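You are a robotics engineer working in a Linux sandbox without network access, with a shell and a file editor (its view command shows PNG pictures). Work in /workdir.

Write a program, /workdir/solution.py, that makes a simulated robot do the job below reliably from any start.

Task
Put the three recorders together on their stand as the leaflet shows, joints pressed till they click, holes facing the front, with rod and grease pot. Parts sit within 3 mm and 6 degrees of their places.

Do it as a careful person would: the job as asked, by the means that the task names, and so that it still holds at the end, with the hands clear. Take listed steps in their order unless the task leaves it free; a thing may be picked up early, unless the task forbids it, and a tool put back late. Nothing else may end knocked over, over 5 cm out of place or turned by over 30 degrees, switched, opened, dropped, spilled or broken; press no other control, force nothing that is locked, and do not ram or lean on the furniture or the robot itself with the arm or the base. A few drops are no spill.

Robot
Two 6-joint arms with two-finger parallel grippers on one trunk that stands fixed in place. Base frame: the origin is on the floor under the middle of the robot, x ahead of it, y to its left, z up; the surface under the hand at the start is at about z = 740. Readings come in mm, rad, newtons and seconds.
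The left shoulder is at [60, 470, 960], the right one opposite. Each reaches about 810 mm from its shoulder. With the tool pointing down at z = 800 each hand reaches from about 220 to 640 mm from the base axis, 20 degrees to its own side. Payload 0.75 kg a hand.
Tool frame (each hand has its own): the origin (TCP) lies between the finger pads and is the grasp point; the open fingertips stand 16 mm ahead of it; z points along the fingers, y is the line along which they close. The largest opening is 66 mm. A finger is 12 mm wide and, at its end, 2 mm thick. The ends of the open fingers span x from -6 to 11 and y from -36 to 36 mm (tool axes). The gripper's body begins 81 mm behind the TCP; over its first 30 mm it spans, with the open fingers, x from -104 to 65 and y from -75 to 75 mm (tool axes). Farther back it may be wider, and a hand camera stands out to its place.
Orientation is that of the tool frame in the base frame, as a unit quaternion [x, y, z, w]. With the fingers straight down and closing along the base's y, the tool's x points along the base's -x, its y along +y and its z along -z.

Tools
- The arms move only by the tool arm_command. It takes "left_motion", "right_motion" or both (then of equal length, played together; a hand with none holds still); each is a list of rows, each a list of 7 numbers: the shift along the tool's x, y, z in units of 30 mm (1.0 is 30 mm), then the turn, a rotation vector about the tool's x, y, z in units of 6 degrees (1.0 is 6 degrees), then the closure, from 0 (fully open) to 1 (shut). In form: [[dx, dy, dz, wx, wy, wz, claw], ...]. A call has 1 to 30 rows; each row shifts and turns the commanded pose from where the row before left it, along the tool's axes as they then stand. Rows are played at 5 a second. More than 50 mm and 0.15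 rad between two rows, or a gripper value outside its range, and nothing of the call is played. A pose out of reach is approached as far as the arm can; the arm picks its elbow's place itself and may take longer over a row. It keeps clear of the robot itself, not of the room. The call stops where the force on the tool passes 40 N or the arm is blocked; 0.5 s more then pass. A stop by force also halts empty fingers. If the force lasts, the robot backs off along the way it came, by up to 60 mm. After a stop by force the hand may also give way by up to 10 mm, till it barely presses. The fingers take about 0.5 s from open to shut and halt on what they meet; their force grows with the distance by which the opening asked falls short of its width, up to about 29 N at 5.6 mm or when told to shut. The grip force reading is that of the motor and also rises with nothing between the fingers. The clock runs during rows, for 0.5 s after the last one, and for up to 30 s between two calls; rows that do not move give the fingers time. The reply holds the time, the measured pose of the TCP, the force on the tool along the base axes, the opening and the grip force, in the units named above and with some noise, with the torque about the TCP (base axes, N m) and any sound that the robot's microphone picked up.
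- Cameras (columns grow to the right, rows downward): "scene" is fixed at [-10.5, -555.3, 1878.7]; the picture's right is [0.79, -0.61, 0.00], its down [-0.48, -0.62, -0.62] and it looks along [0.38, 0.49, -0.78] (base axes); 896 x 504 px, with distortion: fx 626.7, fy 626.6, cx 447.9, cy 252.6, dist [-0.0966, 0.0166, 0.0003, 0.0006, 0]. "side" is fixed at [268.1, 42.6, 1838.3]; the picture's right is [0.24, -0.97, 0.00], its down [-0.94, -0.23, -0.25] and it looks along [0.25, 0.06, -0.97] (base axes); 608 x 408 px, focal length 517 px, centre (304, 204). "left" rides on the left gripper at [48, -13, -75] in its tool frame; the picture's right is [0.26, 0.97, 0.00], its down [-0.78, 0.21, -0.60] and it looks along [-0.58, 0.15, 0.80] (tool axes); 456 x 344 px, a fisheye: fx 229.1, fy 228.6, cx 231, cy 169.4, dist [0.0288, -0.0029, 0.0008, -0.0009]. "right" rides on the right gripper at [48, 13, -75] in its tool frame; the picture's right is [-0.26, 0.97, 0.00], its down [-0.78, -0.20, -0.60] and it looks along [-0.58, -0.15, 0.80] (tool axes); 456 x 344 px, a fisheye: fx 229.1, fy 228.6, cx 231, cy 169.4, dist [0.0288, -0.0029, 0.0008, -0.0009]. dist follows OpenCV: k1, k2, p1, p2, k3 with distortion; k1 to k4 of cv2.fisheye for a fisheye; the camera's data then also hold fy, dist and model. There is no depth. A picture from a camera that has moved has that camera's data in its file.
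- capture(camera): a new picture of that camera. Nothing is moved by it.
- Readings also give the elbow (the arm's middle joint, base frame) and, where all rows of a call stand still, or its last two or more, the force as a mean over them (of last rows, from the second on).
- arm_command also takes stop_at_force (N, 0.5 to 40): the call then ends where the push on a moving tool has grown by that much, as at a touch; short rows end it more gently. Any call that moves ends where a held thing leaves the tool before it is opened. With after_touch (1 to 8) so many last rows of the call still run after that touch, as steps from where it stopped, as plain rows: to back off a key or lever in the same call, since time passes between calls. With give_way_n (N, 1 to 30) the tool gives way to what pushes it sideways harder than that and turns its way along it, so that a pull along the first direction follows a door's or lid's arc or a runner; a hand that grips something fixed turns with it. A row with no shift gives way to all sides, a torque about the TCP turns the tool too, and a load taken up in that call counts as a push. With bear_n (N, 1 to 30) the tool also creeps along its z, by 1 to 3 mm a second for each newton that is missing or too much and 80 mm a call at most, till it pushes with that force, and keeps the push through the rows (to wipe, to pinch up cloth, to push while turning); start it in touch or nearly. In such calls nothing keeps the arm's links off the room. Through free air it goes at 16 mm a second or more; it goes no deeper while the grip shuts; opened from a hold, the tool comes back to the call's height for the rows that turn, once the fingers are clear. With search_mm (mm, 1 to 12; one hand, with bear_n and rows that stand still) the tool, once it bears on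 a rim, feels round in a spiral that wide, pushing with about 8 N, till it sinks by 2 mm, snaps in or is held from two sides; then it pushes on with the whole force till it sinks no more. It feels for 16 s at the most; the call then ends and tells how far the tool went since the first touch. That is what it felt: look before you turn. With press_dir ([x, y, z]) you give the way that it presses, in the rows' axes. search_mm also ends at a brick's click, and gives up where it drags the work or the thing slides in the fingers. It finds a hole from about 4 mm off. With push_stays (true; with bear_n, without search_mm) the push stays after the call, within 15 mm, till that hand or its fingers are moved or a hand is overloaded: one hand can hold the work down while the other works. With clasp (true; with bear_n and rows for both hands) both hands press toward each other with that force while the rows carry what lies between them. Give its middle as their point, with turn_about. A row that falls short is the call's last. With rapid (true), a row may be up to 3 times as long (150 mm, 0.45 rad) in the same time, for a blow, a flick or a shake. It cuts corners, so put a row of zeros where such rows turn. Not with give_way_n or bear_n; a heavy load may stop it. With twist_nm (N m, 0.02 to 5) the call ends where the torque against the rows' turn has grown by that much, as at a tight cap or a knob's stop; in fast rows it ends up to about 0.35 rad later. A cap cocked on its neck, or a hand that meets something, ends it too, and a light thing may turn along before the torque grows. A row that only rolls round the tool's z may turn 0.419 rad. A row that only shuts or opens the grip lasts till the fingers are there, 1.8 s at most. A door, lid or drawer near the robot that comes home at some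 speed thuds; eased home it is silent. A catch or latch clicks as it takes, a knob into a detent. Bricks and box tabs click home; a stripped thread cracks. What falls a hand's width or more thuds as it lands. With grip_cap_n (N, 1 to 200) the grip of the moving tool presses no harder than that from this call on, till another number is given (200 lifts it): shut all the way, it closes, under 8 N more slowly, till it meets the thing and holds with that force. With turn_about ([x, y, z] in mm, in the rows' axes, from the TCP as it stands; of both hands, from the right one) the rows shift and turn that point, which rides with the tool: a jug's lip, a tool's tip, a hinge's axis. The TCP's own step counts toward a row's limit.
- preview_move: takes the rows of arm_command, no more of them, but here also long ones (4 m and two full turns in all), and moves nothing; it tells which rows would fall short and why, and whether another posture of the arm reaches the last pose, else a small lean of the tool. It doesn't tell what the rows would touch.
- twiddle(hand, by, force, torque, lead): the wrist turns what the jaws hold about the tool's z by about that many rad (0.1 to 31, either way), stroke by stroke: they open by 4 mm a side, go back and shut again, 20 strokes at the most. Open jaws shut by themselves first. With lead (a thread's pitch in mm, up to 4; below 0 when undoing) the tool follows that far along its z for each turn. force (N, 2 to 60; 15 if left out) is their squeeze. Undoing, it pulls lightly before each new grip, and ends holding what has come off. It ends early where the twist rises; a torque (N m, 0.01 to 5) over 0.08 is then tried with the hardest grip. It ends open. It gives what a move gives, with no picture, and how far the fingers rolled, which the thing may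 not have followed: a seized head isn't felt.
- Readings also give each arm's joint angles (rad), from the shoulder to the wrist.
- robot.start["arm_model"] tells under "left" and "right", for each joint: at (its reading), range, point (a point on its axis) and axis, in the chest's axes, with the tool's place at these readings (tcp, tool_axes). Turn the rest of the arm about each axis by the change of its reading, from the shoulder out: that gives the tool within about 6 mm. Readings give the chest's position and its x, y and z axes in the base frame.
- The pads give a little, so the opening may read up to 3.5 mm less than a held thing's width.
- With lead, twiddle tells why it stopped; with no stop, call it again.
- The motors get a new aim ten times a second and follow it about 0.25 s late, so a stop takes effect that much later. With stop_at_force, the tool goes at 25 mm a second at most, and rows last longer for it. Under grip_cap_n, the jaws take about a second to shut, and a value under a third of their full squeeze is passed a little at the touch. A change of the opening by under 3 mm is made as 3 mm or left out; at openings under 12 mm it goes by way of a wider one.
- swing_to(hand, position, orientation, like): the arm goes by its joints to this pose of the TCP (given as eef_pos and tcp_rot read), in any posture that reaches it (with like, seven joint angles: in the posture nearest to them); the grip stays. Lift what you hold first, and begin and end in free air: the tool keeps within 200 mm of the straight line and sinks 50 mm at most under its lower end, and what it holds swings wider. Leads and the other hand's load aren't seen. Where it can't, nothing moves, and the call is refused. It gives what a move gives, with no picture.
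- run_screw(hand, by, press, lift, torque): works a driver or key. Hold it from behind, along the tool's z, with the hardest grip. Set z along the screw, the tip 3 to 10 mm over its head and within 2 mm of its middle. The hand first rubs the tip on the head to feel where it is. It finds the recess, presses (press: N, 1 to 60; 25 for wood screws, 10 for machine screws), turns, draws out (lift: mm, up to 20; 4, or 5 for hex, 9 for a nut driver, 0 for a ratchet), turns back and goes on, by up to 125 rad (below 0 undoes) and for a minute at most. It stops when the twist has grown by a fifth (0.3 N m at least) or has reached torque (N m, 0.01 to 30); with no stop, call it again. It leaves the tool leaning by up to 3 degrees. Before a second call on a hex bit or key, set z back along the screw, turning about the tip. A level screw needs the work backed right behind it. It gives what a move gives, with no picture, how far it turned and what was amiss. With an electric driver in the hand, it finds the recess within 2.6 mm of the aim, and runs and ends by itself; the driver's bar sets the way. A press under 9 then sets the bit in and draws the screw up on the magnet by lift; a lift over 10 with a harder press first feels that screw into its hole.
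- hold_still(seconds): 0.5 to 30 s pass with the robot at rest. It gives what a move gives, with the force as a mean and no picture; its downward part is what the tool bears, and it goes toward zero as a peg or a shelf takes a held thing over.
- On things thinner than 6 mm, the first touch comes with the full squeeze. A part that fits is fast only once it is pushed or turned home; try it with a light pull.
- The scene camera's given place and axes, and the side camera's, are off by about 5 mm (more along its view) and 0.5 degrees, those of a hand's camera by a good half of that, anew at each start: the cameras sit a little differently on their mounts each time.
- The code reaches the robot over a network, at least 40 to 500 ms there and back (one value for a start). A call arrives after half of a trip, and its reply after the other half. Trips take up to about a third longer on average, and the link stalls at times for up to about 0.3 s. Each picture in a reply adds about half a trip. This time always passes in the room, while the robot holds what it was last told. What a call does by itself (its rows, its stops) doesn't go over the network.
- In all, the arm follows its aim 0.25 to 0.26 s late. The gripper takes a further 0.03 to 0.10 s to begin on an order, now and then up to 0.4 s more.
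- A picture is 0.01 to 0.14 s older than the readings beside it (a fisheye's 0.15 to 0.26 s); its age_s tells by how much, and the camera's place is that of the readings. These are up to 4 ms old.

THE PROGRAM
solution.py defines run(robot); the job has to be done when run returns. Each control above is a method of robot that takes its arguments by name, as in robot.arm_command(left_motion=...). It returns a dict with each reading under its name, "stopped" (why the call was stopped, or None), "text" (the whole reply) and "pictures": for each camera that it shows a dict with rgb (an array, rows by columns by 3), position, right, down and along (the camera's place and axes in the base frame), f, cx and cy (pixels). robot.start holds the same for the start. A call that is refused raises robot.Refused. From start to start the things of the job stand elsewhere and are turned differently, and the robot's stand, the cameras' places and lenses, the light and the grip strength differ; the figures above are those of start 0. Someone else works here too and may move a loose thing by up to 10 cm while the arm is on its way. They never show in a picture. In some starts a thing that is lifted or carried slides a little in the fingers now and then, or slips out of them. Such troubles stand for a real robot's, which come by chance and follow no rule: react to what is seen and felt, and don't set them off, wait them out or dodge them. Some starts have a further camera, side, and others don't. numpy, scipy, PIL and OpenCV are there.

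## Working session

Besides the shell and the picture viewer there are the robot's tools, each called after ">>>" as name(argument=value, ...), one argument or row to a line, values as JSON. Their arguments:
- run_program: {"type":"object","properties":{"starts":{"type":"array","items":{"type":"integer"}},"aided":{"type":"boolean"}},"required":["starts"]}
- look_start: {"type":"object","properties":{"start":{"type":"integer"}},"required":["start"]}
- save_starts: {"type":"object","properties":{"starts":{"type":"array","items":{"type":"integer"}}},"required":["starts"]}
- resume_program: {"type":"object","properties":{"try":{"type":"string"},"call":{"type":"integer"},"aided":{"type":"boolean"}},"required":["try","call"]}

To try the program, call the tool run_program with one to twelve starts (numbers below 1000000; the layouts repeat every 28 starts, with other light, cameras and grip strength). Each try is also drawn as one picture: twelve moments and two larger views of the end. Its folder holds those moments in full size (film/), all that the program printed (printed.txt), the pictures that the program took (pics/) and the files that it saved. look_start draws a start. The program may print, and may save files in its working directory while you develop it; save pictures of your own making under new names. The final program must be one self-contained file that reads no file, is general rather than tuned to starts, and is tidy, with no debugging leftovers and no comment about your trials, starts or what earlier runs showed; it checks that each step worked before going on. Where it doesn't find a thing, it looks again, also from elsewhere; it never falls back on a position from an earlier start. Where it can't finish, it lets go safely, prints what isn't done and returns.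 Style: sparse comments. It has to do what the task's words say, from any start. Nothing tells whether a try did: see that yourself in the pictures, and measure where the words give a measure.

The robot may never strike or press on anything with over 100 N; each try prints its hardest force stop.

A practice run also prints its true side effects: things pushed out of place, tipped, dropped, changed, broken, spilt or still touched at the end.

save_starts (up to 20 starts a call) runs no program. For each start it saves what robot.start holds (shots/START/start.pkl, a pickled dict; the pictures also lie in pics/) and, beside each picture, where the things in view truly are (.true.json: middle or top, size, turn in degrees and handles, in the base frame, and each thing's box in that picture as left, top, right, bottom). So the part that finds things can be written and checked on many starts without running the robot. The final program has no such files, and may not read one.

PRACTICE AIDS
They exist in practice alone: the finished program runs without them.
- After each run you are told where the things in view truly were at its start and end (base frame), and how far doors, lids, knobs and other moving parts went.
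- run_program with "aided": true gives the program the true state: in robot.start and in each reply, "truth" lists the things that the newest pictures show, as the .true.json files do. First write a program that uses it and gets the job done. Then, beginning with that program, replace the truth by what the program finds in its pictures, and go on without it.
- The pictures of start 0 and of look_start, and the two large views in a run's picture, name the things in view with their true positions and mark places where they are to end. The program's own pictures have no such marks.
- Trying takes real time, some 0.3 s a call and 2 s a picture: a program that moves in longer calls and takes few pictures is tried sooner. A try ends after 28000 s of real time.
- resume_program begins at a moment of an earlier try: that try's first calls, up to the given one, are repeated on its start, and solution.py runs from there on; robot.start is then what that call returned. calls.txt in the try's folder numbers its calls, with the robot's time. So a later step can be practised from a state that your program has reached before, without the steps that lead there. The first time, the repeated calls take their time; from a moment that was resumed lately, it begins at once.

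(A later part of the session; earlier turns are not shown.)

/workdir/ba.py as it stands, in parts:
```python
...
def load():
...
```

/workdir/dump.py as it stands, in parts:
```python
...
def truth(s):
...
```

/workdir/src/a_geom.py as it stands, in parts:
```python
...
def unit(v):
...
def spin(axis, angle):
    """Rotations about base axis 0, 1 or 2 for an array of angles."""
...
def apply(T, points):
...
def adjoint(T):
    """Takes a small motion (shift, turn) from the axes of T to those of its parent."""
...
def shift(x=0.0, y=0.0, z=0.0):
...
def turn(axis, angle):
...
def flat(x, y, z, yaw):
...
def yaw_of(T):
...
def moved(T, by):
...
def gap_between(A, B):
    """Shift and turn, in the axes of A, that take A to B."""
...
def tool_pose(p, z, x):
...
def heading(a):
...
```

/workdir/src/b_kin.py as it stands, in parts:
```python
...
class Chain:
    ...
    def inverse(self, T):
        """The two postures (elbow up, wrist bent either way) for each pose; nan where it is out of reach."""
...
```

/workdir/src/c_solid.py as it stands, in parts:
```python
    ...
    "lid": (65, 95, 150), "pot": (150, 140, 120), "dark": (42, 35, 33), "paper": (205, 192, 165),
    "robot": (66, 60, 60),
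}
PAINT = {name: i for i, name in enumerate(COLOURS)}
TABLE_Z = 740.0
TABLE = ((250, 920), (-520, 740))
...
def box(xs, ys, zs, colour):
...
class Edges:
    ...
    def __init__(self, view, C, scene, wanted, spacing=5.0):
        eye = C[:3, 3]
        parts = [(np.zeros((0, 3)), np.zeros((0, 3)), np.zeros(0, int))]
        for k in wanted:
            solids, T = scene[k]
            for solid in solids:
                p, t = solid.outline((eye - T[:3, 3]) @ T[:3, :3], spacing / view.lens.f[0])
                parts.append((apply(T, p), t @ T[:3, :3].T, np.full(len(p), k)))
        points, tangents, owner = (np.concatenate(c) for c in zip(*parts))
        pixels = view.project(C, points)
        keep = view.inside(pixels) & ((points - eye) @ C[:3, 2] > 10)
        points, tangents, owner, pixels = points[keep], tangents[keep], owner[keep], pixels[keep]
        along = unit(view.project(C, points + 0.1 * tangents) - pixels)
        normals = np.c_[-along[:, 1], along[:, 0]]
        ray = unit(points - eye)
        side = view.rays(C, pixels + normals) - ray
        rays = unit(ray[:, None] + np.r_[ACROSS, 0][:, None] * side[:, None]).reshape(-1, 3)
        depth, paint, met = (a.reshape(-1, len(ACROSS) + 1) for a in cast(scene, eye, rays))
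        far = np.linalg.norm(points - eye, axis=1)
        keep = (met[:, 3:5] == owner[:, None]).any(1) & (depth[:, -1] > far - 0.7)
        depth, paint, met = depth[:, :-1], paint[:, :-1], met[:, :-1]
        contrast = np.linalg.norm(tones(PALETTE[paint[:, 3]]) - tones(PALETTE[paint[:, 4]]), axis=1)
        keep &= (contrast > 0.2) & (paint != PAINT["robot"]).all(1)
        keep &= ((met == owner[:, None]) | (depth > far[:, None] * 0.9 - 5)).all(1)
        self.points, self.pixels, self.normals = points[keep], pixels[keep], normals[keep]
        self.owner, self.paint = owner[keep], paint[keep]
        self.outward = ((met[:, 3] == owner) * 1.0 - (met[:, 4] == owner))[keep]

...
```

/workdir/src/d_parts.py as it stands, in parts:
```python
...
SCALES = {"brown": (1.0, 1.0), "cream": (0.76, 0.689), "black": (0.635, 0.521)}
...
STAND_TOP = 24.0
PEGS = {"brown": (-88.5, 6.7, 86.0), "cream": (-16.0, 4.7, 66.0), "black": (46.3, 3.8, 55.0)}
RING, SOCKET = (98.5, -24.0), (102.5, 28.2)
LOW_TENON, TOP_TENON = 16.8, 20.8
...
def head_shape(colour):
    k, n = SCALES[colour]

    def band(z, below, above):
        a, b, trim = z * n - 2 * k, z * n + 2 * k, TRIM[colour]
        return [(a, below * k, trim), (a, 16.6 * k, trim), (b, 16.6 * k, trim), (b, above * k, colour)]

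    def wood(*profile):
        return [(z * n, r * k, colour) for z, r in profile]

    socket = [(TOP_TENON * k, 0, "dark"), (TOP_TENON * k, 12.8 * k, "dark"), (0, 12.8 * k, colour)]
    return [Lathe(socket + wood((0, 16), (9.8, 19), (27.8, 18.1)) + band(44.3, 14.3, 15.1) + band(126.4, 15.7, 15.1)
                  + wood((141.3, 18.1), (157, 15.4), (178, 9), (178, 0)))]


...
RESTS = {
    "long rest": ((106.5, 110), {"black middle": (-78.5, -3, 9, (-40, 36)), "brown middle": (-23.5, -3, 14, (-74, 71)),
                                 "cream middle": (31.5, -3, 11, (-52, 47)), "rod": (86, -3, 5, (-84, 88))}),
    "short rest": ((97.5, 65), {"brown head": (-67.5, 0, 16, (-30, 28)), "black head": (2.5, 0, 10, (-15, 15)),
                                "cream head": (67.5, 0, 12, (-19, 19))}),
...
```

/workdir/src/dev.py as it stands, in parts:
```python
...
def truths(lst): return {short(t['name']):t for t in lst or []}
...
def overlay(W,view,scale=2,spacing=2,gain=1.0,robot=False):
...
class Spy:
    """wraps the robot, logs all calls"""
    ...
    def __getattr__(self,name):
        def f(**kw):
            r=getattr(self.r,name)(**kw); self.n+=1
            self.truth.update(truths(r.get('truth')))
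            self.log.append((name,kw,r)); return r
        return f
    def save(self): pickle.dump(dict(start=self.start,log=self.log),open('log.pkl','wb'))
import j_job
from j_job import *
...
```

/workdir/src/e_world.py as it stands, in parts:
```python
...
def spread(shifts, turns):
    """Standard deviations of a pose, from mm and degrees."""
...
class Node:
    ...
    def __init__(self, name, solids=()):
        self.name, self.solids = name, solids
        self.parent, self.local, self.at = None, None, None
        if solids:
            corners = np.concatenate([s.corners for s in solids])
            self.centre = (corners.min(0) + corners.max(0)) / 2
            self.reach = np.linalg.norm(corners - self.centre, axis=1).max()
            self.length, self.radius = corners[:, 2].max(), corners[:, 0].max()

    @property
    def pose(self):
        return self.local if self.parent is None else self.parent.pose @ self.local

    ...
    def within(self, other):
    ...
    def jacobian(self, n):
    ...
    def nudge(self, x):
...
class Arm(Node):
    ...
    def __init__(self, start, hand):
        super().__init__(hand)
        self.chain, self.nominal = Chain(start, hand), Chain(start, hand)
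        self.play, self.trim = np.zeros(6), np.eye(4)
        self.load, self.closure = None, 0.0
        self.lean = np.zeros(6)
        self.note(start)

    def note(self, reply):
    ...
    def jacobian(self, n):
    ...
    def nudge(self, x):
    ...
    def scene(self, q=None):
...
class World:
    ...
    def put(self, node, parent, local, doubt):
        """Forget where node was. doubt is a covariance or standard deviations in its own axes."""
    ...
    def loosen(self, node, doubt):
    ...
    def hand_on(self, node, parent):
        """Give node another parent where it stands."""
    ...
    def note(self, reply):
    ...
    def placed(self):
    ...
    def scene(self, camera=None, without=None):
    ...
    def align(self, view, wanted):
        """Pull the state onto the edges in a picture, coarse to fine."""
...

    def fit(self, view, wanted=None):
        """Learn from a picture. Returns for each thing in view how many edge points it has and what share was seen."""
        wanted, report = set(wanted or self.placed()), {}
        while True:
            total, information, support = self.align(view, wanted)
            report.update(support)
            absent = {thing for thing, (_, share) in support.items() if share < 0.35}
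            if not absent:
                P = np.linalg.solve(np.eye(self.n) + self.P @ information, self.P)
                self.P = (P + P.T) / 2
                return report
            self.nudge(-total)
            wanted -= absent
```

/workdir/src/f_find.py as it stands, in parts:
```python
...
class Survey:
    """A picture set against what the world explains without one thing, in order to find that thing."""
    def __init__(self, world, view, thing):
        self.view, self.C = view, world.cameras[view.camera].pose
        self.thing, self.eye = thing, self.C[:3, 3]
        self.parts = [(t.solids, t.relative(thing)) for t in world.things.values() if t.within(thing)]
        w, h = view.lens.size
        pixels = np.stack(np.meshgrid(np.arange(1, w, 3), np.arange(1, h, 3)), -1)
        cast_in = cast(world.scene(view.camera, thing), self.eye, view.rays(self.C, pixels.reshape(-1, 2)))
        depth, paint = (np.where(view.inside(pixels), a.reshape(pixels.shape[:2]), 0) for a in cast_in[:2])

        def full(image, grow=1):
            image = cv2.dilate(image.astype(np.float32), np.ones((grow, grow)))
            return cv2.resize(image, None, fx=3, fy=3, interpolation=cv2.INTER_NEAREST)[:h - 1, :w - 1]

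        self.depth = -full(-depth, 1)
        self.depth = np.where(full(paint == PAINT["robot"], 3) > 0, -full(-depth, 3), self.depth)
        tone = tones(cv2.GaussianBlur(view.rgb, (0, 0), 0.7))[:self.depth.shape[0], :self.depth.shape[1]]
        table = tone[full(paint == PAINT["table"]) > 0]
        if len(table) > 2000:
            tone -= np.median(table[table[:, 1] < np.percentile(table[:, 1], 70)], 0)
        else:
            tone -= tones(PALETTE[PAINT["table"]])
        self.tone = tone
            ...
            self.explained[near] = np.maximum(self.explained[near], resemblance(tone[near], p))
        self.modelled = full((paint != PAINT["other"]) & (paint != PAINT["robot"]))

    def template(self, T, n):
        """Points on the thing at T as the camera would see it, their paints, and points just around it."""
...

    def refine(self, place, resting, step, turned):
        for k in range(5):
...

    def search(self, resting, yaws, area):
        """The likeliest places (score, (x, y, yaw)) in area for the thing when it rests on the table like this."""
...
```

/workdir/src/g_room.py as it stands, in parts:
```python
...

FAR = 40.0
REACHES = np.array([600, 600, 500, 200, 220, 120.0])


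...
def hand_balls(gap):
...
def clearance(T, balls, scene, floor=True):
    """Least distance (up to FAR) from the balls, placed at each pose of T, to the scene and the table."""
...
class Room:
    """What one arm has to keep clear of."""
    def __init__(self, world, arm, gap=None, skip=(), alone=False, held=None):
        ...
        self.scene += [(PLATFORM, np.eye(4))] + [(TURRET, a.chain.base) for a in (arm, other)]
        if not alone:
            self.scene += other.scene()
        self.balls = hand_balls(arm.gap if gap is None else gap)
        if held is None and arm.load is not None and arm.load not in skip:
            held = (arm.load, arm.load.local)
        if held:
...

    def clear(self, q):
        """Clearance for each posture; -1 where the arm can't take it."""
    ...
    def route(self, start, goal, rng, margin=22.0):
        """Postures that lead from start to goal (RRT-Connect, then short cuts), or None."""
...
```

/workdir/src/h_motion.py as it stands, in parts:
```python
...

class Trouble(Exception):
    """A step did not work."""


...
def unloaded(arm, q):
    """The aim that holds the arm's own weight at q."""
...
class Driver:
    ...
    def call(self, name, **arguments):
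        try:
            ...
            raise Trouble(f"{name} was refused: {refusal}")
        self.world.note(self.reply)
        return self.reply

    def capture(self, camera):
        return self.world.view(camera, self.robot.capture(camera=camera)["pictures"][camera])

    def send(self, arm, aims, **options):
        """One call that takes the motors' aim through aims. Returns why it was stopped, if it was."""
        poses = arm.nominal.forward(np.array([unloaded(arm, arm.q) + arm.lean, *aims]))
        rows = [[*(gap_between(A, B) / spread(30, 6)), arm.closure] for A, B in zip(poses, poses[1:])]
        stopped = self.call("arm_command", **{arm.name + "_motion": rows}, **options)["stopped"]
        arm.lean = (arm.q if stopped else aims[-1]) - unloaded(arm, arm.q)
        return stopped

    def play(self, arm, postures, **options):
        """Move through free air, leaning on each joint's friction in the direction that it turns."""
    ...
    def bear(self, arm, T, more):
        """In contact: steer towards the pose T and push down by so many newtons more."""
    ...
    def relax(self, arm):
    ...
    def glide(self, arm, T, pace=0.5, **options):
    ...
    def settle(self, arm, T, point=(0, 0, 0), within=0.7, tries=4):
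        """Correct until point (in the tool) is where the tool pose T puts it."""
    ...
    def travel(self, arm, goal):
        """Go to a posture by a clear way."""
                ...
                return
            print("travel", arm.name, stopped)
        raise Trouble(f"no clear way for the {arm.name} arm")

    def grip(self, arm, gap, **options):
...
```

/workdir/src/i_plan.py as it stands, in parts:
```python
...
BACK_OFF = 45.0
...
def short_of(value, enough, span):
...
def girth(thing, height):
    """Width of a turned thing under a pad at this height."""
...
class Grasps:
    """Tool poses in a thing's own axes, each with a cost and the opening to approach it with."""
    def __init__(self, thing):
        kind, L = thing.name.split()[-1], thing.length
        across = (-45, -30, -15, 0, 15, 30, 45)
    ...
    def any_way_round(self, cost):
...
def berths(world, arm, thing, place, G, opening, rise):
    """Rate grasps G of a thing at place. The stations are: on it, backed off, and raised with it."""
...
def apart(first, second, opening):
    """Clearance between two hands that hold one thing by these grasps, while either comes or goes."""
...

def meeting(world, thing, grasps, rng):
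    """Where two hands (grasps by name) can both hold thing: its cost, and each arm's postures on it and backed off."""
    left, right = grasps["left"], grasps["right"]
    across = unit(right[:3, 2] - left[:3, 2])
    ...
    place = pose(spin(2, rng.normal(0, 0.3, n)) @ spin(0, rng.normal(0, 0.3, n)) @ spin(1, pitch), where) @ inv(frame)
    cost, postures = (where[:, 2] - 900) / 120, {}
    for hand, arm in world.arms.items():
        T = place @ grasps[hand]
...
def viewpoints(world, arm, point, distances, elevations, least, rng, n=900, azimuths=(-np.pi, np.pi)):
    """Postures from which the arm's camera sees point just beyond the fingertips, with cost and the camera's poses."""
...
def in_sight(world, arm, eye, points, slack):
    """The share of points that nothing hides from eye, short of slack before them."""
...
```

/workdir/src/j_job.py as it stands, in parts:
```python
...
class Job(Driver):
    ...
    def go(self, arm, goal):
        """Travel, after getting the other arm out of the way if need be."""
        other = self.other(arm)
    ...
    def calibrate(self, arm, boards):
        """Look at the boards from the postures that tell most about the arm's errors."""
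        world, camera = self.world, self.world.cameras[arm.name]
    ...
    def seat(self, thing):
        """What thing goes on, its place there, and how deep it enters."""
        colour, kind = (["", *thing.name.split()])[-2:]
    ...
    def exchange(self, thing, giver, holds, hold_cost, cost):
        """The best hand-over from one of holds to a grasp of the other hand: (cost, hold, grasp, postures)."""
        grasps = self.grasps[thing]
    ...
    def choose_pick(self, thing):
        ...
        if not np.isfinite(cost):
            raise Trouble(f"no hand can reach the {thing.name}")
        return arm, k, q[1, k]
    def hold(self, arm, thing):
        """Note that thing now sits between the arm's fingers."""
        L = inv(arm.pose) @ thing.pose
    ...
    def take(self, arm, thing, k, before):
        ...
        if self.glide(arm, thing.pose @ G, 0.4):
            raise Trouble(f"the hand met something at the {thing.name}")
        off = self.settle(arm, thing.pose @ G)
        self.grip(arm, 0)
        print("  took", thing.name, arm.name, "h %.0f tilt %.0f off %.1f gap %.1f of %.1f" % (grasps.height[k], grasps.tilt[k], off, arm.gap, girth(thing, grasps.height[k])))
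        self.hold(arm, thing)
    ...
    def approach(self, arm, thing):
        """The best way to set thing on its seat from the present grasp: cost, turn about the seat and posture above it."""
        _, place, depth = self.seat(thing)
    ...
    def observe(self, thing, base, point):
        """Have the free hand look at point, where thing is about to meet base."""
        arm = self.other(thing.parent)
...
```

```bash
cd /workdir; export OMP_NUM_THREADS=1 OPENBLAS_NUM_THREADS=1; cat > t.py <<'E'
import sys; sys.path.insert(0,'src')
from dev import *
L=pickle.load(open('runs/010_start22/log.pkl','rb'))
print(L['start']['arm_model']['left']['range'])
for n,kw,r in L['log']:
    if n=='arm_command' and r['stopped']: print(r['stopped'])
print(L['log'][-2][2]['text'][:1500])
E
python3 t.py; cat runs/010_start22/printed.txt | cut -c1-220 | head -70
```

```text
[[-3.05433, 3.05433], [-1.81514, 1.22173], [0.0, 0.0], [0.03491, 3.10669], [-3.05433, 3.05433], [-1.8326, 2.19911], [-3.05433, 3.05433]]
stopped in row 10 (left hand): it sank and bears again, or is held from two sides; the commanded pose is now the measured one
taken
{'stand': ([516.0, 164.0, 783.0], -89.0, 0), 'cream foot': ([515.0, 179.0, 800.0], -86.0, 1), 'cream middle': ([516.0, 179.0, 904.0], -82.0, 0)} est yaw -82.5 [0.02, 0.09, -0.06] [3.4, 1.1, 0.6] None
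{'stand': ([516.0, 164.0, 783.0], -89.0, 0), 'cream foot': ([516.0, 179.0, 800.0], -80.0, 0), 'cream middle': ([516.0, 179.0, 904.0], -76.0, 0)} est yaw -76.7 [0.0, 0.19, -0.12] [2.7, 0.0, 2.6] None
{'stand': ([516.0, 164.0, 783.0], -89.0, 0), 'cream foot': ([516.0, 179.0, 800.0], -74.0, 0), 'cream middle': ([516.0, 179.0, 904.0], -70.0, 0)} est yaw -70.6 [0.1, 0.22, -0.09] [1.0, 0.9, 2.5] None
{'stand': ([516.0, 164.0, 783.0], -89.0, 0), 'cream foot': ([516.0, 179.0, 800.0], -86.0, 0), 'cream middle': ([515.0, 179.0, 904.0], -82.0, 0)} est yaw -82.5 [0.08, 0.19, 0.13] [-4.5, 2.1, 5.6] None
{'stand': ([516.0, 164.0, 783.0], -89.0, 0), 'cream foot': ([516.0, 179.0, 800.0], -92.0, 0), 'cream middle': ([516.0, 179.0, 904.0], -88.0, 0)} est yaw -88.6 [0.08, 0.17, 0.07] [-5.1, 1.8, 5.4] None
{'stand': ([516.0, 164.0, 783.0], -89.0, 0), 'cream foot': ([516.0, 179.0, 800.0], -92.0, 1), 'cream middle': ([515.0, 178.0, 904.0], -88.0, 1)} est yaw -88.8 [0.02, 0.12, 0.01] [1.7, -0.9, -1.1] None
{'stand': ([516.0, 164.0, 783.0], -89.0, 0), 'cream foot': ([516.0, 179.0, 804.0], -93.0, 1), 'cream middle': ([515.0, 178.0, 908.0], -88.0, 1)} est yaw -88.9 [0.06, 0.15, 0.06] [3.0, -1.1, -2.9] None
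{'stand': ([516.0, 164.0, 783.0], -89.0, 0), 'cream foot': ([516.0, 179.0, 802.0], -92.0, 0), 'cream middle': ([515.0, 178.0, 906.0], -88.0, 1)} est yaw -89.1 [0.14, 0.14, -0.02] [-1.6, 1.3, 1.1] None
{'stand': ([516.0, 164.0, 783.0], -89.0, 0), 'cream foot': ([515.0, 180.0, 800.0], -92.0, 0), 'cream middle': ([515.0, 180.0, 904.0], -88.0, 0)} est yaw -89.1 [0.04, -0.04, 0.06] [-0.8, -0.1, -2.1] None
   #149 left 
   #150 right pot:24/0.3
[cream middle est-true [-9.5 -2.   0.6] tilt 0.3/0 yaw -89.1/-88.0]
  ways [('left', np.float64(1.2)), ('left', np.float64(31.0)), ('right', np.float64(inf)), ('right', np.float64(inf)), ('right', inf)]
   #155 left brown head:32/0.3
   #158 left brown head:29/0.2
  took cream head left h 59 tilt -15 off 0.6 gap 21.1 of 23.5
   #163 left stand:75/0.3 cream head:197/0.9 [cream head est-true [-9.2 -1.9  0.2] tilt 89.6/90 yaw -85.7/-86.0]
== checkpoint picked call 163 clock 289.6
0.2532921114002053
   #166 left cream head:180/0.8 [cream head est-true [-9.6 -2.8 -0.2] tilt 0.4/1 yaw -88.5/-88.0]
  doubt [0.33 0.45] off [-0.17 -1.46 31.13]
   #168 right cream head:134/0.6 [cream head est-true [-10.   -2.7  -0. ] tilt 0.7/1 yaw -88.5/-88.0]
  doubt [0.3  0.34] off [-0.72 -2.3  29.56]
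== checkpoint lined call 172 clock 314.2
[cream head est-true [-9.9 -2.8 -0.6] tilt 0.2/0 yaw -88.7/-88.0]
   #173 right cream head:133/0.7 [cream head est-true [-9.9 -2.6 -0.4] tilt 0.4/1 yaw -88.7/-89.0]
stopped in row 10 (left hand): it sank and bears again, or is held from two sides; the commanded pose is now the measured one None [-1.16, 1.72, 5.37]
[4.94 4.16 3.54]
   #175 right pot:19/0.4 cream head:125/0.7 [cream head est-true [-10.2  -2.3   0.6] tilt 3.8/3 yaw -89.0/-89.0]
   #176 left cream middle:24/0.0 cream head:168/0.6 [cream head est-true [-9.6 -2.1 -0.2] tilt 4.4/3 yaw -89.0/-89.0]
[4.85 3.77 4.57]
== checkpoint pressed call 176 clock 319.5
   #180 left stand:82/0.2 cream foot:13/0.1 cream head:145/0.2
   #181 right 
[cream head est-true [-8.2 -6.9  0.8] tilt 4.1/4 yaw -89.0/-89.0]
{'name': 'cream head joint', 'centre': [512.0, 181.0, 1033.0], 'size': [28.0, 28.0, 123.0], 'yaw': -89.0, 'tilt': 4, 'foot_top_z': [971.0, 1096.0]}
```

```bash
cd /workdir; export OMP_NUM_THREADS=1 OPENBLAS_NUM_THREADS=1; python3 - <<'E'
p='src/c_solid.py'; s=open(p).read()
s=s.replace('''    "robot": (66, 60, 60),''','''    "beak": (66, 60, 60), "robot": (66, 60, 60),''')
s=s.replace('''(paint != PAINT["robot"]).all(1)''','''(paint < PAINT["beak"]).all(1)''')
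open(p,'w').write(s)
p='src/d_parts.py'; s=open(p).read()
s=s.replace('''                  + wood((141.3, 18.1), (157, 15.4), (178, 9), (178, 0)))]''','''                  + wood((141.3, 18.1)) + [(z * n, r * k, "beak") for z, r in ((151, 16.4), (178, 9), (178, 0))])]''')
open(p,'w').write(s)
p='src/e_world.py'; s=open(p).read()
s=s.replace('''        self.parent, self.local, self.at = None, None, None
''','''        self.colour, self.kind = name.split()[0], name.split()[-1]
        self.parent, self.local, self.at = None, None, None
''')
s=s.replace('''        self.load, self.closure = None, 0.0''','''        self.load, self.span, self.closure = None, 0.0, 0.0''')
s=s.replace('''    def fit(self, view, wanted=None):''','''    def rehearse(self, view, thing):
        """How many of a thing's edge points a picture bears out, without learning from it."""
        total, _, support = self.align(view, {thing})
        self.nudge(-total)
        return np.prod(support.get(thing, 0))

    def fit(self, view, wanted=None):''')
open(p,'w').write(s)
p='src/f_find.py'; s=open(p).read()
s=s.replace('''self.modelled = full((paint != PAINT["other"]) & (paint != PAINT["robot"]))''','''self.modelled = full((paint != PAINT["other"]) & (paint < PAINT["beak"]))''')
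s=s.replace('''    def refine(self''','''    def rating(self, T):
        return self.score(self.template(T, 400), T[None])[0]

    def refine(self''')
open(p,'w').write(s)
p='src/g_room.py'; s=open(p).read()
s=s.replace('''        if not alone:
            self.scene += other.scene()
''','''        if not alone:
            self.scene += other.scene()
        if not all(t.known for t in world.things.values()):
            self.scene.append((UNSEEN, np.eye(4)))
''')
s=s.replace('''FAR = 40.0
''','''FAR = 40.0
UNSEEN = [box(*TABLE, (TABLE_Z, TABLE_Z + 90), "other")]
''')
open(p,'w').write(s)
p='src/h_motion.py'; s=open(p).read()
s=s.replace('''        self.world.note(self.reply)
        return self.reply
''','''        self.world.note(self.reply)
        return self.reply

    def check_grip(self, arm):
        thing = arm.load
        if thing is not None and arm.closure == 1 and arm.gap < 0.4 * arm.span:
            self.world.hand_on(thing, None)
            arm.load, thing.last, thing.local = None, thing.middle, None
            raise Trouble(f"the {thing.name} slipped out of the {arm.name} hand")
''')
s=s.replace('''        arm.lean = (arm.q if stopped else aims[-1]) - unloaded(arm, arm.q)
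        return stopped''','''        arm.lean = (arm.q if stopped else aims[-1]) - unloaded(arm, arm.q)
        for each in self.world.arms.values():
            self.check_grip(each)
        return stopped''')
s=s.replace('''            print("travel", arm.name, stopped)
''','''            trace("travel", arm.name, stopped)
''')
s=s.replace('''class Trouble(Exception):''','''def trace(*words):
    print("   ", *words)


class Trouble(Exception):''')
open(p,'w').write(s)
p='src/i_plan.py'; s=open(p).read()
s=s.replace("kind, L = thing.name.split()[-1], thing.length","kind, L = thing.kind, thing.length")
s=s.replace('''def meeting(world, thing, grasps, rng):
    """Where two hands (grasps by name) can both hold thing: its cost, and each arm's postures on it and backed off."""
''','''def meeting(world, thing, grasps, rng, handy=np.zeros((0, 4, 4))):
    """Where two hands (poses in its axes, by name) can both get at thing: the cost, and their postures there and backed off."""
''')
s=s.replace('''    cost, postures = (where[:, 2] - 900) / 120, {}
''','''    place = np.r_[place, handy]
    cost, postures = np.r_[(where[:, 2] - 900) / 120, np.full(len(handy), -3)], {}
''')
open(p,'w').write(s)
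E
git init -q . 2>/dev/null; rm -rf .git; mv src/j_job.py old/j_job_draft.py
cat > src/j_watch.py <<'E'
from i_plan import *

# ---------------------------------------------------------------- looking

BOARDS = ("leaflet", "long rest", "short rest", "stand")
LYING = pose(spin(0, -np.pi / 2))


class Watch(Driver):
    """Finds the things and keeps track of them."""

    def __init__(self, robot):
        super().__init__(robot)
        self.things, self.arms = self.world.things, self.world.arms
        self.stand = self.things["stand"]

    def other(self, arm):
        return next(a for a in self.arms.values() if a is not arm)

    def missing(self):
        return [t for t in sorted(self.things.values(), key=lambda t: -t.reach) if t.local is None]

    def park(self, arm):
        side = np.sign(arm.chain.base[1, 3])
        goal = arm.nominal.inverse(tool_pose((190, side * 250, 1090), -EZ, -heading(-side * 0.9)))[0]
        if np.abs(arm.q - goal).max() > 0.15:
            self.travel(arm, goal)

    def go(self, arm, goal):
        """Travel, after getting the other arm out of the way if need be."""
        other, room = self.other(arm), Room(self.world, arm)
        crowded = room.clear(goal[None])[0] < min(30, Room(self.world, arm, alone=True).clear(goal[None])[0])
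        if other.load is None and (crowded or room.route(arm.q, goal, self.rng) is None):
            self.park(other)
        self.travel(arm, goal)

    def locate(self, view, thing, area=None):
        """Search a picture for a thing on the table, and put it there if its edges bear that out."""
        survey = Survey(self.world, view, thing)
        area = area or (((720, 960), (-150, 450)) if thing.name == "leaflet" else ((270, 800), (-540, 740)))
        yaws = np.arange(-120, -59, 10) if thing.name == "leaflet" else np.arange(0, 360, 15)
        ways = [(np.eye(4), yaws if thing.name in BOARDS else [0])] if thing.stands else []
        if thing.name not in BOARDS and thing.last is not None:
            ways.append((shift(0, -thing.length / 2, 0.9 * thing.radius) @ LYING, yaws))
        found = [(score, flat(x, y, TABLE_Z, yaw), resting) for resting, yaws in ways
                 for score, (x, y, yaw) in survey.search(resting, np.array(yaws) * DEG, area)]
        score, place, resting = max(found, key=lambda f: f[0], default=(0, None, None))
        trace("locate", view.camera, thing.name, np.round([f[0] for f in found], 2), None if place is None else place[:2, 3])
        if score < {"leaflet": 0.27, "pot": 0.3}.get(thing.name, 0.42) or thing.known and score < survey.rating(thing.pose) + 0.15:
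            return False
        before, lying = (thing.parent, thing.local, self.world.P.copy()), resting[2, 2] < 0.5
        A = adjoint(inv(resting))
        doubt = spread((6, 6, 2), (4, 0.1, 4)) if lying else spread((6, 6, 0.05), (0.02, 0.02, 3))
        self.world.put(thing, None, place @ resting, A @ np.diag(doubt ** 2) @ A.T)
        self.face_round(view, thing)
        if self.world.fit(view, {t for t in self.world.placed() if t.within(thing)}).get(thing, (0, 0))[1] < 0.35 and score < 0.6:
            thing.parent, thing.local, self.world.P = before
            return False
        thing.marks_seen = False
        return True

    def face_round(self, view, thing):
        """The stand's board looks the same from both ends: let its pegs decide."""
        if thing is self.stand:
            borne = []
            for _ in range(2):
                thing.local = thing.local @ turn(2, np.pi)
                borne.append(self.world.rehearse(view, thing))
            trace("face", borne)
            if borne[0] > borne[1] + 4:
                thing.local = thing.local @ turn(2, np.pi)
                self.world.loosen(thing, spread((3, 3, 0), (0, 0, 1)))

    def look(self, camera):
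        """Take a picture and learn from it. Returns the things whose edges it bore out."""
        view = self.capture(camera)
        report = self.world.fit(view)
        for thing, (count, share) in list(report.items()):
            if share >= 0.35 or count < 25:
                continue
            if thing.parent in self.arms.values():
                before = self.world.P.copy()
                self.unsettle(thing, 5)
                report.update(self.world.fit(view, {thing}))
                if report[thing][1] < 0.35:
                    self.world.P = before
            elif thing.name != "leaflet" and not thing.parent in [t for t in self.things.values() if t.within(self.stand)]:
                self.recheck(view, thing)
        self.view = view
        seen = {thing for thing, (count, share) in report.items() if share >= 0.35 and count >= 12}
        if camera in HANDS:
            for thing in seen:
                self.read_marks(view, thing)
        return seen

    def recheck(self, view, thing):
        """A loose thing's edges weren't found: see whether it has been moved."""
        rating = Survey(self.world, view, thing).rating(thing.pose)
        if rating < (0.15 if thing.parent is None else -0.3):
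            trace("recheck", thing.name, round(rating, 2))
            thing.last = x, y, _ = thing.middle
            if not self.locate(view, thing, ((x - 125, x + 125), (y - 125, y + 125))) and rating < -0.3:
                thing.parent = thing.local = None

    def unsettle(self, thing, by):
        """Allow for a held thing having slid in the fingers."""
        A = adjoint(inv(thing.local))
        self.world.loosen(thing, A @ np.diag((by * spread((1.0, 0.2, 1.0), (0.4, 1.2, 0.4))) ** 2) @ A.T)
        self.world.loosen(thing, spread(0, (0, 0, 2 * by)))

    def read_marks(self, view, thing):
        pass

    def scan(self, camera, things):
        self.look(camera)
        for thing in things:
            if thing.local is None:
                self.locate(self.view, thing)

    def overlook(self, arm, point):
        """Bring the arm's camera high over a point of the table."""
        cost, q, _ = viewpoints(self.world, arm, np.r_[point[:2], TABLE_Z], (270, 380), (45, 88), FAR - 1, self.rng, 400)
        if len(q):
            self.go(arm, q[np.argmin(cost + 0.4 * np.abs(q - arm.q).max(1) + self.rng.uniform(0, 1, len(q)))])
        return len(q) > 0

    def nearer_arm(self, point):
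        return min(self.arms.values(), key=lambda arm: np.linalg.norm(arm.chain.base[:3, 3] - point) + 1e3 * (arm.load is not None))

    def find(self, things):
        """Look for things until all are found: where they were last, then all over the table."""
        spots = [t.last for t in things if t.last is not None and t.local is None]
        spots += [np.array([x, y, TABLE_Z]) for x, y in ((480, 500), (480, -300), (480, 100), (380, 330), (380, -130), (620, 480),
                                                          (620, -280), (400, 650), (400, -470), (650, 100))]
        for spot in spots * 2:
            if all(t.local is not None for t in things):
                return
            arm = self.nearer_arm(spot)
            if self.overlook(arm, spot):
                self.scan(arm.name, things)
        lost = [t.name for t in things if t.local is None]
        if lost:
            raise Trouble("not found: " + ", ".join(lost))

    def calibrate(self, arm, boards, distances, elevations):
        """Look at the boards from the postures that tell most about the arm's errors."""
        world, camera = self.world, self.world.cameras[arm.name]
        for thing in boards:
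            if not thing.known:
                continue
            cost, q, C = viewpoints(world, arm, thing.middle, distances, elevations, FAR - 1, self.rng, 400)
            gain = []
            for posture, eye in zip(q, C):
                J = np.zeros((6, world.n))
                J[:, arm.at.start:arm.at.start + 12] = np.c_[arm.chain.jacobian(posture, np.zeros(3)), adjoint(arm.chain.base)]
                J[:, camera.at] = adjoint(eye)
                A = adjoint(pose(p=-thing.middle)) @ (J - thing.jacobian(world.n)) / spread(0.5, 0.15)[:, None]
                gain.append(np.linalg.slogdet(np.eye(6) + A @ world.P @ A.T)[1])
            if gain:
                self.go(arm, q[np.argmax(gain - cost - 0.4 * np.abs(q - arm.q).max(1))])
                self.look(arm.name)
                if thing is self.stand and thing.known:
                    self.face_round(self.view, thing)

    def survey(self):
        for arm in self.arms.values():
            self.park(arm)
        boards = [self.things[name] for name in BOARDS]
        for camera in sorted(set(self.world.cameras) - set(HANDS)):
            self.scan(camera, boards)
        self.find(boards)
        rests = {arm: self.things["short rest" if hand == "left" else "long rest"] for hand, arm in self.arms.items()}
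        for arm, rest in rests.items():
            self.calibrate(arm, [rest, self.stand], (270, 330), (55, 88))
        self.find(self.missing())
        for arm, rest in rests.items():
            self.calibrate(arm, [rest, self.stand, self.stand], (180, 260), (35, 88))
E
cat > src/k_job.py <<'E'
from j_watch import *

# ---------------------------------------------------------------- the job

SIZES = ("black", "cream", "brown")
ORDER = [c + " foot" for c in SIZES] + ["pot"] + [c + " middle" for c in SIZES] + ["rod"] + [c + " head" for c in SIZES]


class Job(Watch):

    def __init__(self, robot):
        super().__init__(robot)
        self.grasps = {self.things[name]: Grasps(self.things[name]) for name in ORDER}
        self.done = []

    def seat(self, thing):
        """What thing goes on, its place there, and how deep it enters."""
        stand = self.stand.pose
        if thing.kind == "foot":
            return self.stand, stand @ shift(PEGS[thing.colour][0], 0, STAND_TOP), PEGS[thing.colour][2] - STAND_TOP
        if thing.kind == "pot":
            return self.stand, stand @ shift(*RING, STAND_TOP), 6.0
        if thing.kind == "rod":
            return self.stand, stand @ shift(*SOCKET, STAND_TOP), 38.0
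        below = self.things[thing.colour + (" foot" if thing.kind == "middle" else " middle")]
        depth = (LOW_TENON if thing.kind == "middle" else TOP_TENON) * SCALES[thing.colour][0]
        return below, pose(stand[:3, :3], apply(below.pose, EZ * (below.length - depth))), depth

    def placings(self, arm, thing):
        """The cost of setting thing on its seat with each of its grasps."""
        grasps = self.grasps[thing]
        _, place, depth = self.seat(thing)
        cost = berths(self.world, arm, thing, place, grasps.poses, grasps.opening, depth + 20)[0] + grasps.cost
        return cost if thing.colour in SIZES and thing.marks_seen else grasps.any_way_round(cost)

    def best(self, cost, n):
        order = np.argsort(cost + self.rng.uniform(0, 1.0, len(cost)))[:n]
        return order[np.isfinite(cost[order])]

    def exchange(self, thing, giver, holds, hold_cost, cost):
        """The best hand-over from one of holds to a grasp of the other hand: (cost, hold, grasp, postures)."""
        grasps = self.grasps[thing]
        i, j = (a.ravel() for a in np.meshgrid(self.best(hold_cost, 30), self.best(cost, 2400 // min(len(holds), 30))))
        if len(i):
            spare = apart(holds[i], grasps.poses[j], grasps.opening)
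            total = np.where(spare > 1.5, hold_cost[i] + cost[j] + 4 * short_of(spare, 10, 8) ** 2, np.inf)
            for k in self.best(total, 8):
                extra, q = meeting(self.world, thing, {giver.name: holds[i[k]], self.other(giver).name: grasps.poses[j[k]]}, self.rng)
                if q:
                    return total[k] + extra, i[k], j[k], q
        return np.inf, None, None, None

    def choose_pick(self, thing):
        grasps, ways = self.grasps[thing], []
        placing = {arm: self.placings(arm, thing) for arm in self.arms.values()}
        for arm in self.arms.values():
            cost, q = berths(self.world, arm, thing, thing.pose, grasps.poses, grasps.opening, 45)
            if thing.kind == "foot" and not thing.marks_seen:
                cost = cost + (90 - grasps.tilt) / 10
            direct = cost + placing[arm]
            cost = cost + grasps.cost
            ways.append((direct.min(), arm, direct.argmin(), q))
            ways.append((cost.min() + 30, arm, cost.argmin(), q))
            if direct.min() > 5:
                total, k, _, _ = self.exchange(thing, arm, grasps.poses, cost, placing[self.other(arm)])
                ways.append((total + 4, arm, k, q))
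        trace("ways", *[f"{w[1].name[0]} {w[0]:.1f}" for w in ways])
        cost, arm, k, q = min(ways, key=lambda way: way[0])
        if not np.isfinite(cost):
            raise Trouble(f"no hand can reach the {thing.name}")
        return arm, k, q[1, k]

    def hold(self, arm, thing):
        """Note that thing now sits between the arm's fingers."""
        L = inv(arm.pose) @ thing.pose
        axis = L[:3, 2]
        pinch = L[:3, 3] - axis * (L[:3, 3] @ axis)
        R = rot(np.cross(axis, unit(axis * (1, 0, 1))))
        roll = self.world.doubt(thing, arm, thing.pose)[5, 5]
        self.world.put(thing, arm, pose(R, pinch * (1, 0, 1) - R @ pinch) @ L, np.r_[np.zeros(5), np.sqrt(roll)])
        arm.load, arm.span = thing, arm.gap
        self.unsettle(thing, 1.0)

    def close_in(self, arm, thing, k, before):
        """Bring the open fingers round thing, and shut them."""
        grasps = self.grasps[thing]
        G, expected = grasps.poses[k], thing.pose
        self.go(arm, before)
        self.grip(arm, grasps.opening)
        seen = False
        for back in (BACK_OFF - 8, 0):
            seen |= thing in self.look(arm.name)
            if not thing.known or np.linalg.norm(thing.pose[:3, 3] - expected[:3, 3]) > 15 or abs(gap_between(thing.pose, expected)[3:5]).max() > 0.3:
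                raise Trouble(f"the {thing.name} has moved")
            G = G if back else G
            if back:
                self.settle(arm, thing.pose @ G @ shift(z=-back), within=1.5, tries=2)
        if not seen:
            trace("UNSEEN", thing.name)
        if self.glide(arm, thing.pose @ G, 0.4):
            self.glide(arm, arm.pose @ shift(z=-BACK_OFF))
            raise Trouble(f"the hand met something at the {thing.name}")
        off = self.settle(arm, thing.pose @ G)
        self.grip(arm, 0)
        width = girth(thing, grasps.height[k])
        trace("took", thing.name, arm.name, "h %.0f tilt %.0f off %.1f gap %.1f of %.1f" % (grasps.height[k], grasps.tilt[k], off, arm.gap, width))
        if not max(width - 7, 0.25 * width) < arm.gap < width + 3:
            self.let_go(arm, thing)
            raise Trouble(f"the fingers missed the {thing.name}")

    def let_go(self, arm, thing):
        arm.load = None
        self.grip(arm, self.grasps[thing].opening)
        self.glide(arm, arm.pose @ shift(z=-BACK_OFF), 0.5)

    def pick(self, thing):
        arm, k, before = self.choose_pick(thing)
        self.close_in(arm, thing, k, before)
        self.hold(arm, thing)
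        self.glide(arm, moved(arm.pose, EZ * 45), 0.4)
        self.look(arm.name)

    def hand_over(self, thing, k, q):
        giver = thing.parent
        taker = self.other(giver)
        self.go(giver, q[giver.name][0])
        self.unsettle(thing, 1.0)
        self.look(giver.name)
        self.close_in(taker, thing, k, q[taker.name][1])
        self.hold(taker, thing)
        self.let_go(giver, thing)
        self.look(giver.name)
        self.look(taker.name)

    def approach(self, thing):
        """The best way to set thing on its seat from the present grasp: cost, turn about the seat and posture above it."""
        _, place, depth = self.seat(thing)
        turns = turn(2, np.arange(1 if thing.colour in SIZES else 36) * 10 * DEG)
        cost, q = berths(self.world, thing.parent, thing, place @ turns, inv(thing.local)[None], self.grasps[thing].opening, depth + 14)
        k = cost.argmin()
        return cost[k], turns[k], q[2, k]

    def regrasp(self, thing):
        """Pass thing from hand to hand until it is held so that it can be set on its seat."""
        grasps = self.grasps[thing]
        for passes in range(4):
            giver, direct = thing.parent, self.approach(thing)[0]
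            if direct < 7 + 3 * passes:
                return
            held = (giver, inv(thing.local)[None], np.zeros(1))
            cost, _, k, q = self.exchange(thing, *held, self.placings(self.other(giver), thing))
            trace("regrasp", thing.name, "direct %.1f over %.1f" % (direct, cost))
            if direct < cost + 4:
                return
            if q is None:
                back = grasps.poses[self.best(self.placings(giver, thing), 12)]
                some = self.best(grasps.cost, 300)
                i, j = (a.ravel() for a in np.meshgrid(np.arange(len(back)), some))
                cost = np.full(len(grasps.cost), np.inf)
                if len(back):
                    room = apart(back[i], grasps.poses[j], grasps.opening).reshape(len(some), -1)
                    cost[some] = grasps.cost[some] + 6 * np.mean(room < 8, 1)
                _, _, k, q = self.exchange(thing, *held, cost)
            if q is not None:
                self.hand_over(thing, k, q)
        raise Trouble(f"no grasp lets a hand set the {thing.name} in its place")

    def present(self, thing, azimuth):
        """Show the free hand's camera this side of the held thing."""
        holder = thing.parent
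        viewer, held = self.other(holder), inv(thing.local)
        spot = heading(azimuth) * 0.6 * thing.radius + EZ * 0.58 * thing.length
        n = 300
        facing = spin(2, azimuth + self.rng.normal(0, 0.1, n)) @ spin(1, -np.pi / 2 + self.rng.normal(0.2, 0.25, n))
        facing = facing @ spin(2, self.rng.uniform(-np.pi, np.pi, n))
        distance = self.rng.uniform(85, 135, n)
        C = pose(facing, spot - facing[:, :, 2] * distance[:, None]) @ turn(0, -self.rng.uniform(12, 30, n) * DEG)
        V = C @ inv(self.world.cameras[viewer.name].local)
        V[0] = turn(2, azimuth - self.shown) @ inv(thing.pose) @ viewer.pose if self.shown is not None else V[0]
        spare = np.minimum(apart(np.broadcast_to(held, V.shape), V, max(viewer.gap, holder.gap)),
                           clearance(V, hand_balls(viewer.gap), [(thing.solids, np.eye(4))], floor=False))
        cost = np.where(spare > 12, distance / 15 - 10 * (np.arange(n) == 0) * (self.shown is not None), np.inf)
        for k in self.best(cost, 10):
            _, q = meeting(self.world, thing, {holder.name: held, viewer.name: V[k]}, self.rng, np.array([thing.pose, viewer.pose @ inv(V[k])]))
            if q:
                if np.abs(q[holder.name][0] - holder.q).max() > 0.02:
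                    self.go(holder, q[holder.name][0])
                if np.abs(q[viewer.name][0] - viewer.q).max() > 0.02:
                    self.travel(viewer, q[viewer.name][0])
                self.shown = azimuth
                trace("present", k, "%.0f" % distance[k])
                return self.look(viewer.name)

    def orient(self, thing):
        """Turn a held thing before the other hand's camera until its holes are found."""
        self.shown = None
        for k in range(6):
            self.present(thing, k * 60 * DEG)

    def observe(self, thing, base, point):
        """Have the free hand look at point, where thing is about to meet base."""
        arm = self.other(thing.parent)
        prior = self.world.doubt(thing, base, pose(p=point))[:2, :2]
        cost, q, C = viewpoints(self.world, arm, point, (125, 330), (5, 45), 22, self.rng, 1500)
        if not len(q):
            return
        sight = point - C[:, :3, 3]
        distance = np.linalg.norm(sight, axis=1)
        across = unit(np.cross(sight, EZ))[:, :2] / (0.15 + distance / 500)[:, None]
        left = np.trace(np.linalg.inv(np.linalg.inv(prior) + across[:, :, None] * across[:, None]), axis1=1, axis2=2)
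        score = 6 * np.sqrt(left / np.trace(prior)) + 0.3 * cost + distance / 150 + 0.3 * np.abs(q - arm.q).max(1)
        points = point + np.array([(x, y, z) for x, y in ((6, 0), (-6, 0), (0, 6), (0, -6)) for z in (-30, -12, 10, 25, 50)])
        order = np.argsort(score)[:40]
        score = [score[k] - 5 * in_sight(self.world, arm, C[k, :3, 3], points, thing.radius + 12) for k in order]
        self.travel(arm, q[order[np.argmin(score)]])
        self.look(arm.name)

    def line_up(self, thing):
        """Bring thing just above its seat. Returns its place."""
        arm = thing.parent
        cost, around, above = self.approach(thing)
        self.go(arm, above)
        self.unsettle(thing, 1.5)
        self.look(arm.name)
        for k in range(4):
            base, place, depth = self.seat(thing)
            mouth = apply(place, EZ * (depth + 3))
            doubt = np.sqrt(np.linalg.eigvalsh(self.world.doubt(thing, base, pose(p=mouth))[:2, :2]))
            trace("doubt", doubt)
            if k and doubt[1] < 0.6:
                break
            self.observe(thing, base, mouth)
        base, place, depth = self.seat(thing)
        self.settle(arm, place @ around @ shift(z=depth + 4) @ inv(thing.local), thing.local[:3, 3])
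        return place @ around

    def insert(self, thing):
        arm, place = thing.parent, self.line_up(thing)
        base, _, depth = self.seat(thing)

        def at(z):
            return place @ shift(z=z) @ inv(thing.local)

        def height():
            return apply(inv(place), thing.pose[:3, 3])[2]

        clicks = thing.kind in ("middle", "head")
        self.glide(arm, at(depth - 7), 0.15)
        trace("entered %.1f of %.1f" % (height(), depth), apply(inv(place), thing.pose[:3, 3])[:2], self.reply[arm.name + "_force"])
        if clicks:
            if depth > 13 and height() < depth - 3:
                self.glide(arm, at(5), 0.15)
            for k in range(14):
                heard = self.reply.get("heard")
                force = self.reply.get(arm.name + "_mean force", EZ)[2]
                if heard or force > 33 or height() < -10 or k > 3 and height() > depth - 2:
                    break
                self.bear(arm, at(height()), 3)
            trace("pressed", k, heard, force, "%.1f" % height())
            seated = bool(heard)
        else:
            if height() > depth - 3:
                self.bear(arm, at(height()), 3)
            if height() < depth - 3:
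                self.glide(arm, at(-0.5), 0.25)
                for _ in range(2):
                    if height() > 1.5:
                        self.bear(arm, at(height() - 1), 2)
            trace("lowered %.1f" % height(), self.reply[arm.name + "_force"])
            seated = height() < 3
        self.relax(arm)
        if not seated:
            self.glide(arm, at(depth + 14), 0.25)
            raise Trouble(f"the {thing.name} did not go home")
        self.seated(thing)
        self.let_go(arm, thing)
        self.look(arm.name)

    def seated(self, thing):
        base, place, _ = self.seat(thing)
        roll = np.sqrt(self.world.doubt(thing, self.stand, thing.pose)[5, 5] + (2 * DEG) ** 2)
        local = flat(*apply(inv(base.pose), place[:3, 3]), yaw_of(inv(base.pose) @ thing.pose))
        self.world.put(thing, base, local, np.r_[spread((0.6, 0.6, 0.2) if base is self.stand else 0.2, 0.3)[:5], roll])
        self.world.loosen(self.stand, spread((0.3, 0.3, 0), (0, 0, 0.1)))
        if base is not self.stand:
            self.world.loosen(self.things[thing.colour + " foot"], spread((0.5, 0.5, 0), (0.3, 0.3, 2)))
        self.done.append(thing.name)

    def install(self, thing):
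        for _ in range(6):
            try:
                self.find(self.missing())
                if thing.parent not in self.arms.values():
                    self.pick(thing)
                if thing.colour in SIZES and not thing.marks_seen:
                    self.orient(thing)
                self.regrasp(thing)
                self.insert(thing)
            except Trouble as trouble:
                print(trouble)
            if thing.name in self.done:
                return
        raise Trouble(f"gave up on the {thing.name}")
E
python3 - <<'E'
p='/workdir/src/e_world.py'; s=open(p).read()
s=s.replace('''            self.length, self.radius = corners[:, 2].max(), corners[:, 0].max()
''','''            self.length, self.radius = corners[:, 2].max(), corners[:, 0].max()
            self.stands = self.kind not in ("middle", "head", "rod")
            self.marks_seen = not self.stands
            self.last = None
''')
open(p,'w').write(s)
p='/workdir/src/dev.py'; s=open(p).read()
s=s[:s.index('import j_job')]+'''from k_job import *
from mont import montage
import gzip,traceback
class DevJob(Job):
    """Job with truth comparison, picture overlays and checkpoints"""
    def __init__(self,robot):
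        super().__init__(Spy(robot)); self.base=0
    def look(self,camera):
        W=self.world; reps=[]; fit=W.fit
        W.fit=lambda *a: (reps.append(fit(*a)),reps[-1])[1]
        try: seen=super().look(camera)
        finally: del W.fit
        v=self.view; rep=reps[0]; n=self.base+self.robot.n
        cv2.imwrite('ov_%04d_%s.jpg'%(n,camera),overlay(W,v,2 if camera in HANDS else 1,3)[...,::-1],[1,92])
        T=truths(self.robot.last.get('truth'))
        held=[a.load for a in self.arms.values() if a.load]
        with open('looks.pkl','ab') as f: pickle.dump(dict(n=n,camera=camera,picture=self.robot.last['pictures'][camera],C=W.cameras[camera].pose,
            poses={t.name:t.pose for t in W.placed()},robot=[T for _,T in W.scene(camera)[len(W.placed()):]],truth=T,held=[t.name for t in held],seen=[t.name for t in seen]),f)
        print('   #%d %s'%(n,camera),' '.join('%s:%d/%.1f'%(t.name,k,f) for t,(k,f) in rep.items() if f<0.35 and k>20 or t in held),*[self.err(t,T) for t in held])
        return seen
    def err(self,t,T=None):
        T=T if T is not None else self.robot.truth
        if t.name not in T or not t.known: return '-'
        tilt=np.arccos(np.clip(t.pose[2,2],-1,1))/DEG
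        g=self.stand.middle-self.robot.truth['stand']['centre'] if self.stand.known and 'stand' in self.robot.truth and t is not self.stand else 0
        return '[%s %s tilt %.1f/%s yaw %.1f/%s]'%(t.name,np.round(t.middle-T[t.name]['centre']-g,1),tilt,T[t.name].get('tilt'),yaw_of(t.pose)/DEG,T[t.name]['yaw'])
    def checkpoint(self,tag):
        r=self.robot; n=self.base+r.n; self.robot=None; b=self.base; self.base=n; v=self.view; self.view=None
        pickle.dump(self,open('cp_%s.pkl'%tag.replace(' ','_'),'wb')); self.robot=r; self.base=b; self.view=v
        print('== checkpoint',tag,'call',n,'clock',self.reply['clock'],'cpu %.0f'%time.process_time())
def resume(robot,path):
    J=pickle.load(open(path,'rb')); J.robot=Spy(robot); J.world.note(robot.start); return J
def looks(path):
    with open(path+'/looks.pkl','rb') as f:
        while True:
            try: yield pickle.load(f)
            except EOFError: return
'''
s=s.replace("self.log.append((name,kw,r)); return r","self.last=r; self.log.append((name,kw,{k:v for k,v in r.items() if k not in('pictures','truth')})); return r")
open(p,'w').write(s)
p='/workdir/mv.py'; s=open(p).read(); s=s.replace("_*.png","_*.*g"); open(p,'w').write(s)
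E
cat > solution.py <<'E'
import sys; sys.path.insert(0,'/workdir/src')
from dev import *
def run(robot):
    J=DevJob(robot); W=J.world; th=J.things
    try:
        J.survey()
        for t in W.placed():
            if t.parent is None: print(J.err(t))
        J.checkpoint('survey')
        for name in ORDER[:3]:
            t=th[name]; 
            J.pick(t); J.orient(t)
            t.local=t.local@turn(2,J.robot.truth[name].get('yaw')*DEG-yaw_of(t.pose)) if 0 else t.local
            t.marks_seen=True
            J.install(t); J.checkpoint(name)
    except Exception: traceback.print_exc(file=sys.stdout)
    finally: J.robot.save()
E
python3 -c "import solution"
```

```text
(no output)
```

```bash
cd /workdir; cat > solution.py <<'E'
import sys; sys.path.insert(0,'/workdir/src')
from dev import *
def run(robot):
    J=DevJob(robot); W=J.world; th=J.things
    try:
        J.survey()
        for t in W.placed():
            if t.parent is None: print(J.err(t))
        J.checkpoint('survey')
        for name in ORDER[:3]:
            t=th[name]; 
            t.local=t.local@turn(2,J.robot.truth[name].get('yaw')*DEG-yaw_of(t.pose))
            J.pick(t); J.orient(t)
            t.marks_seen=True
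            J.install(t); J.checkpoint(name)
        for name in ORDER[3:]:
            J.install(th[name]); J.checkpoint(name)
    except Exception: traceback.print_exc(file=sys.stdout)
    finally: J.robot.save()
E
```

```text
(no output)
```

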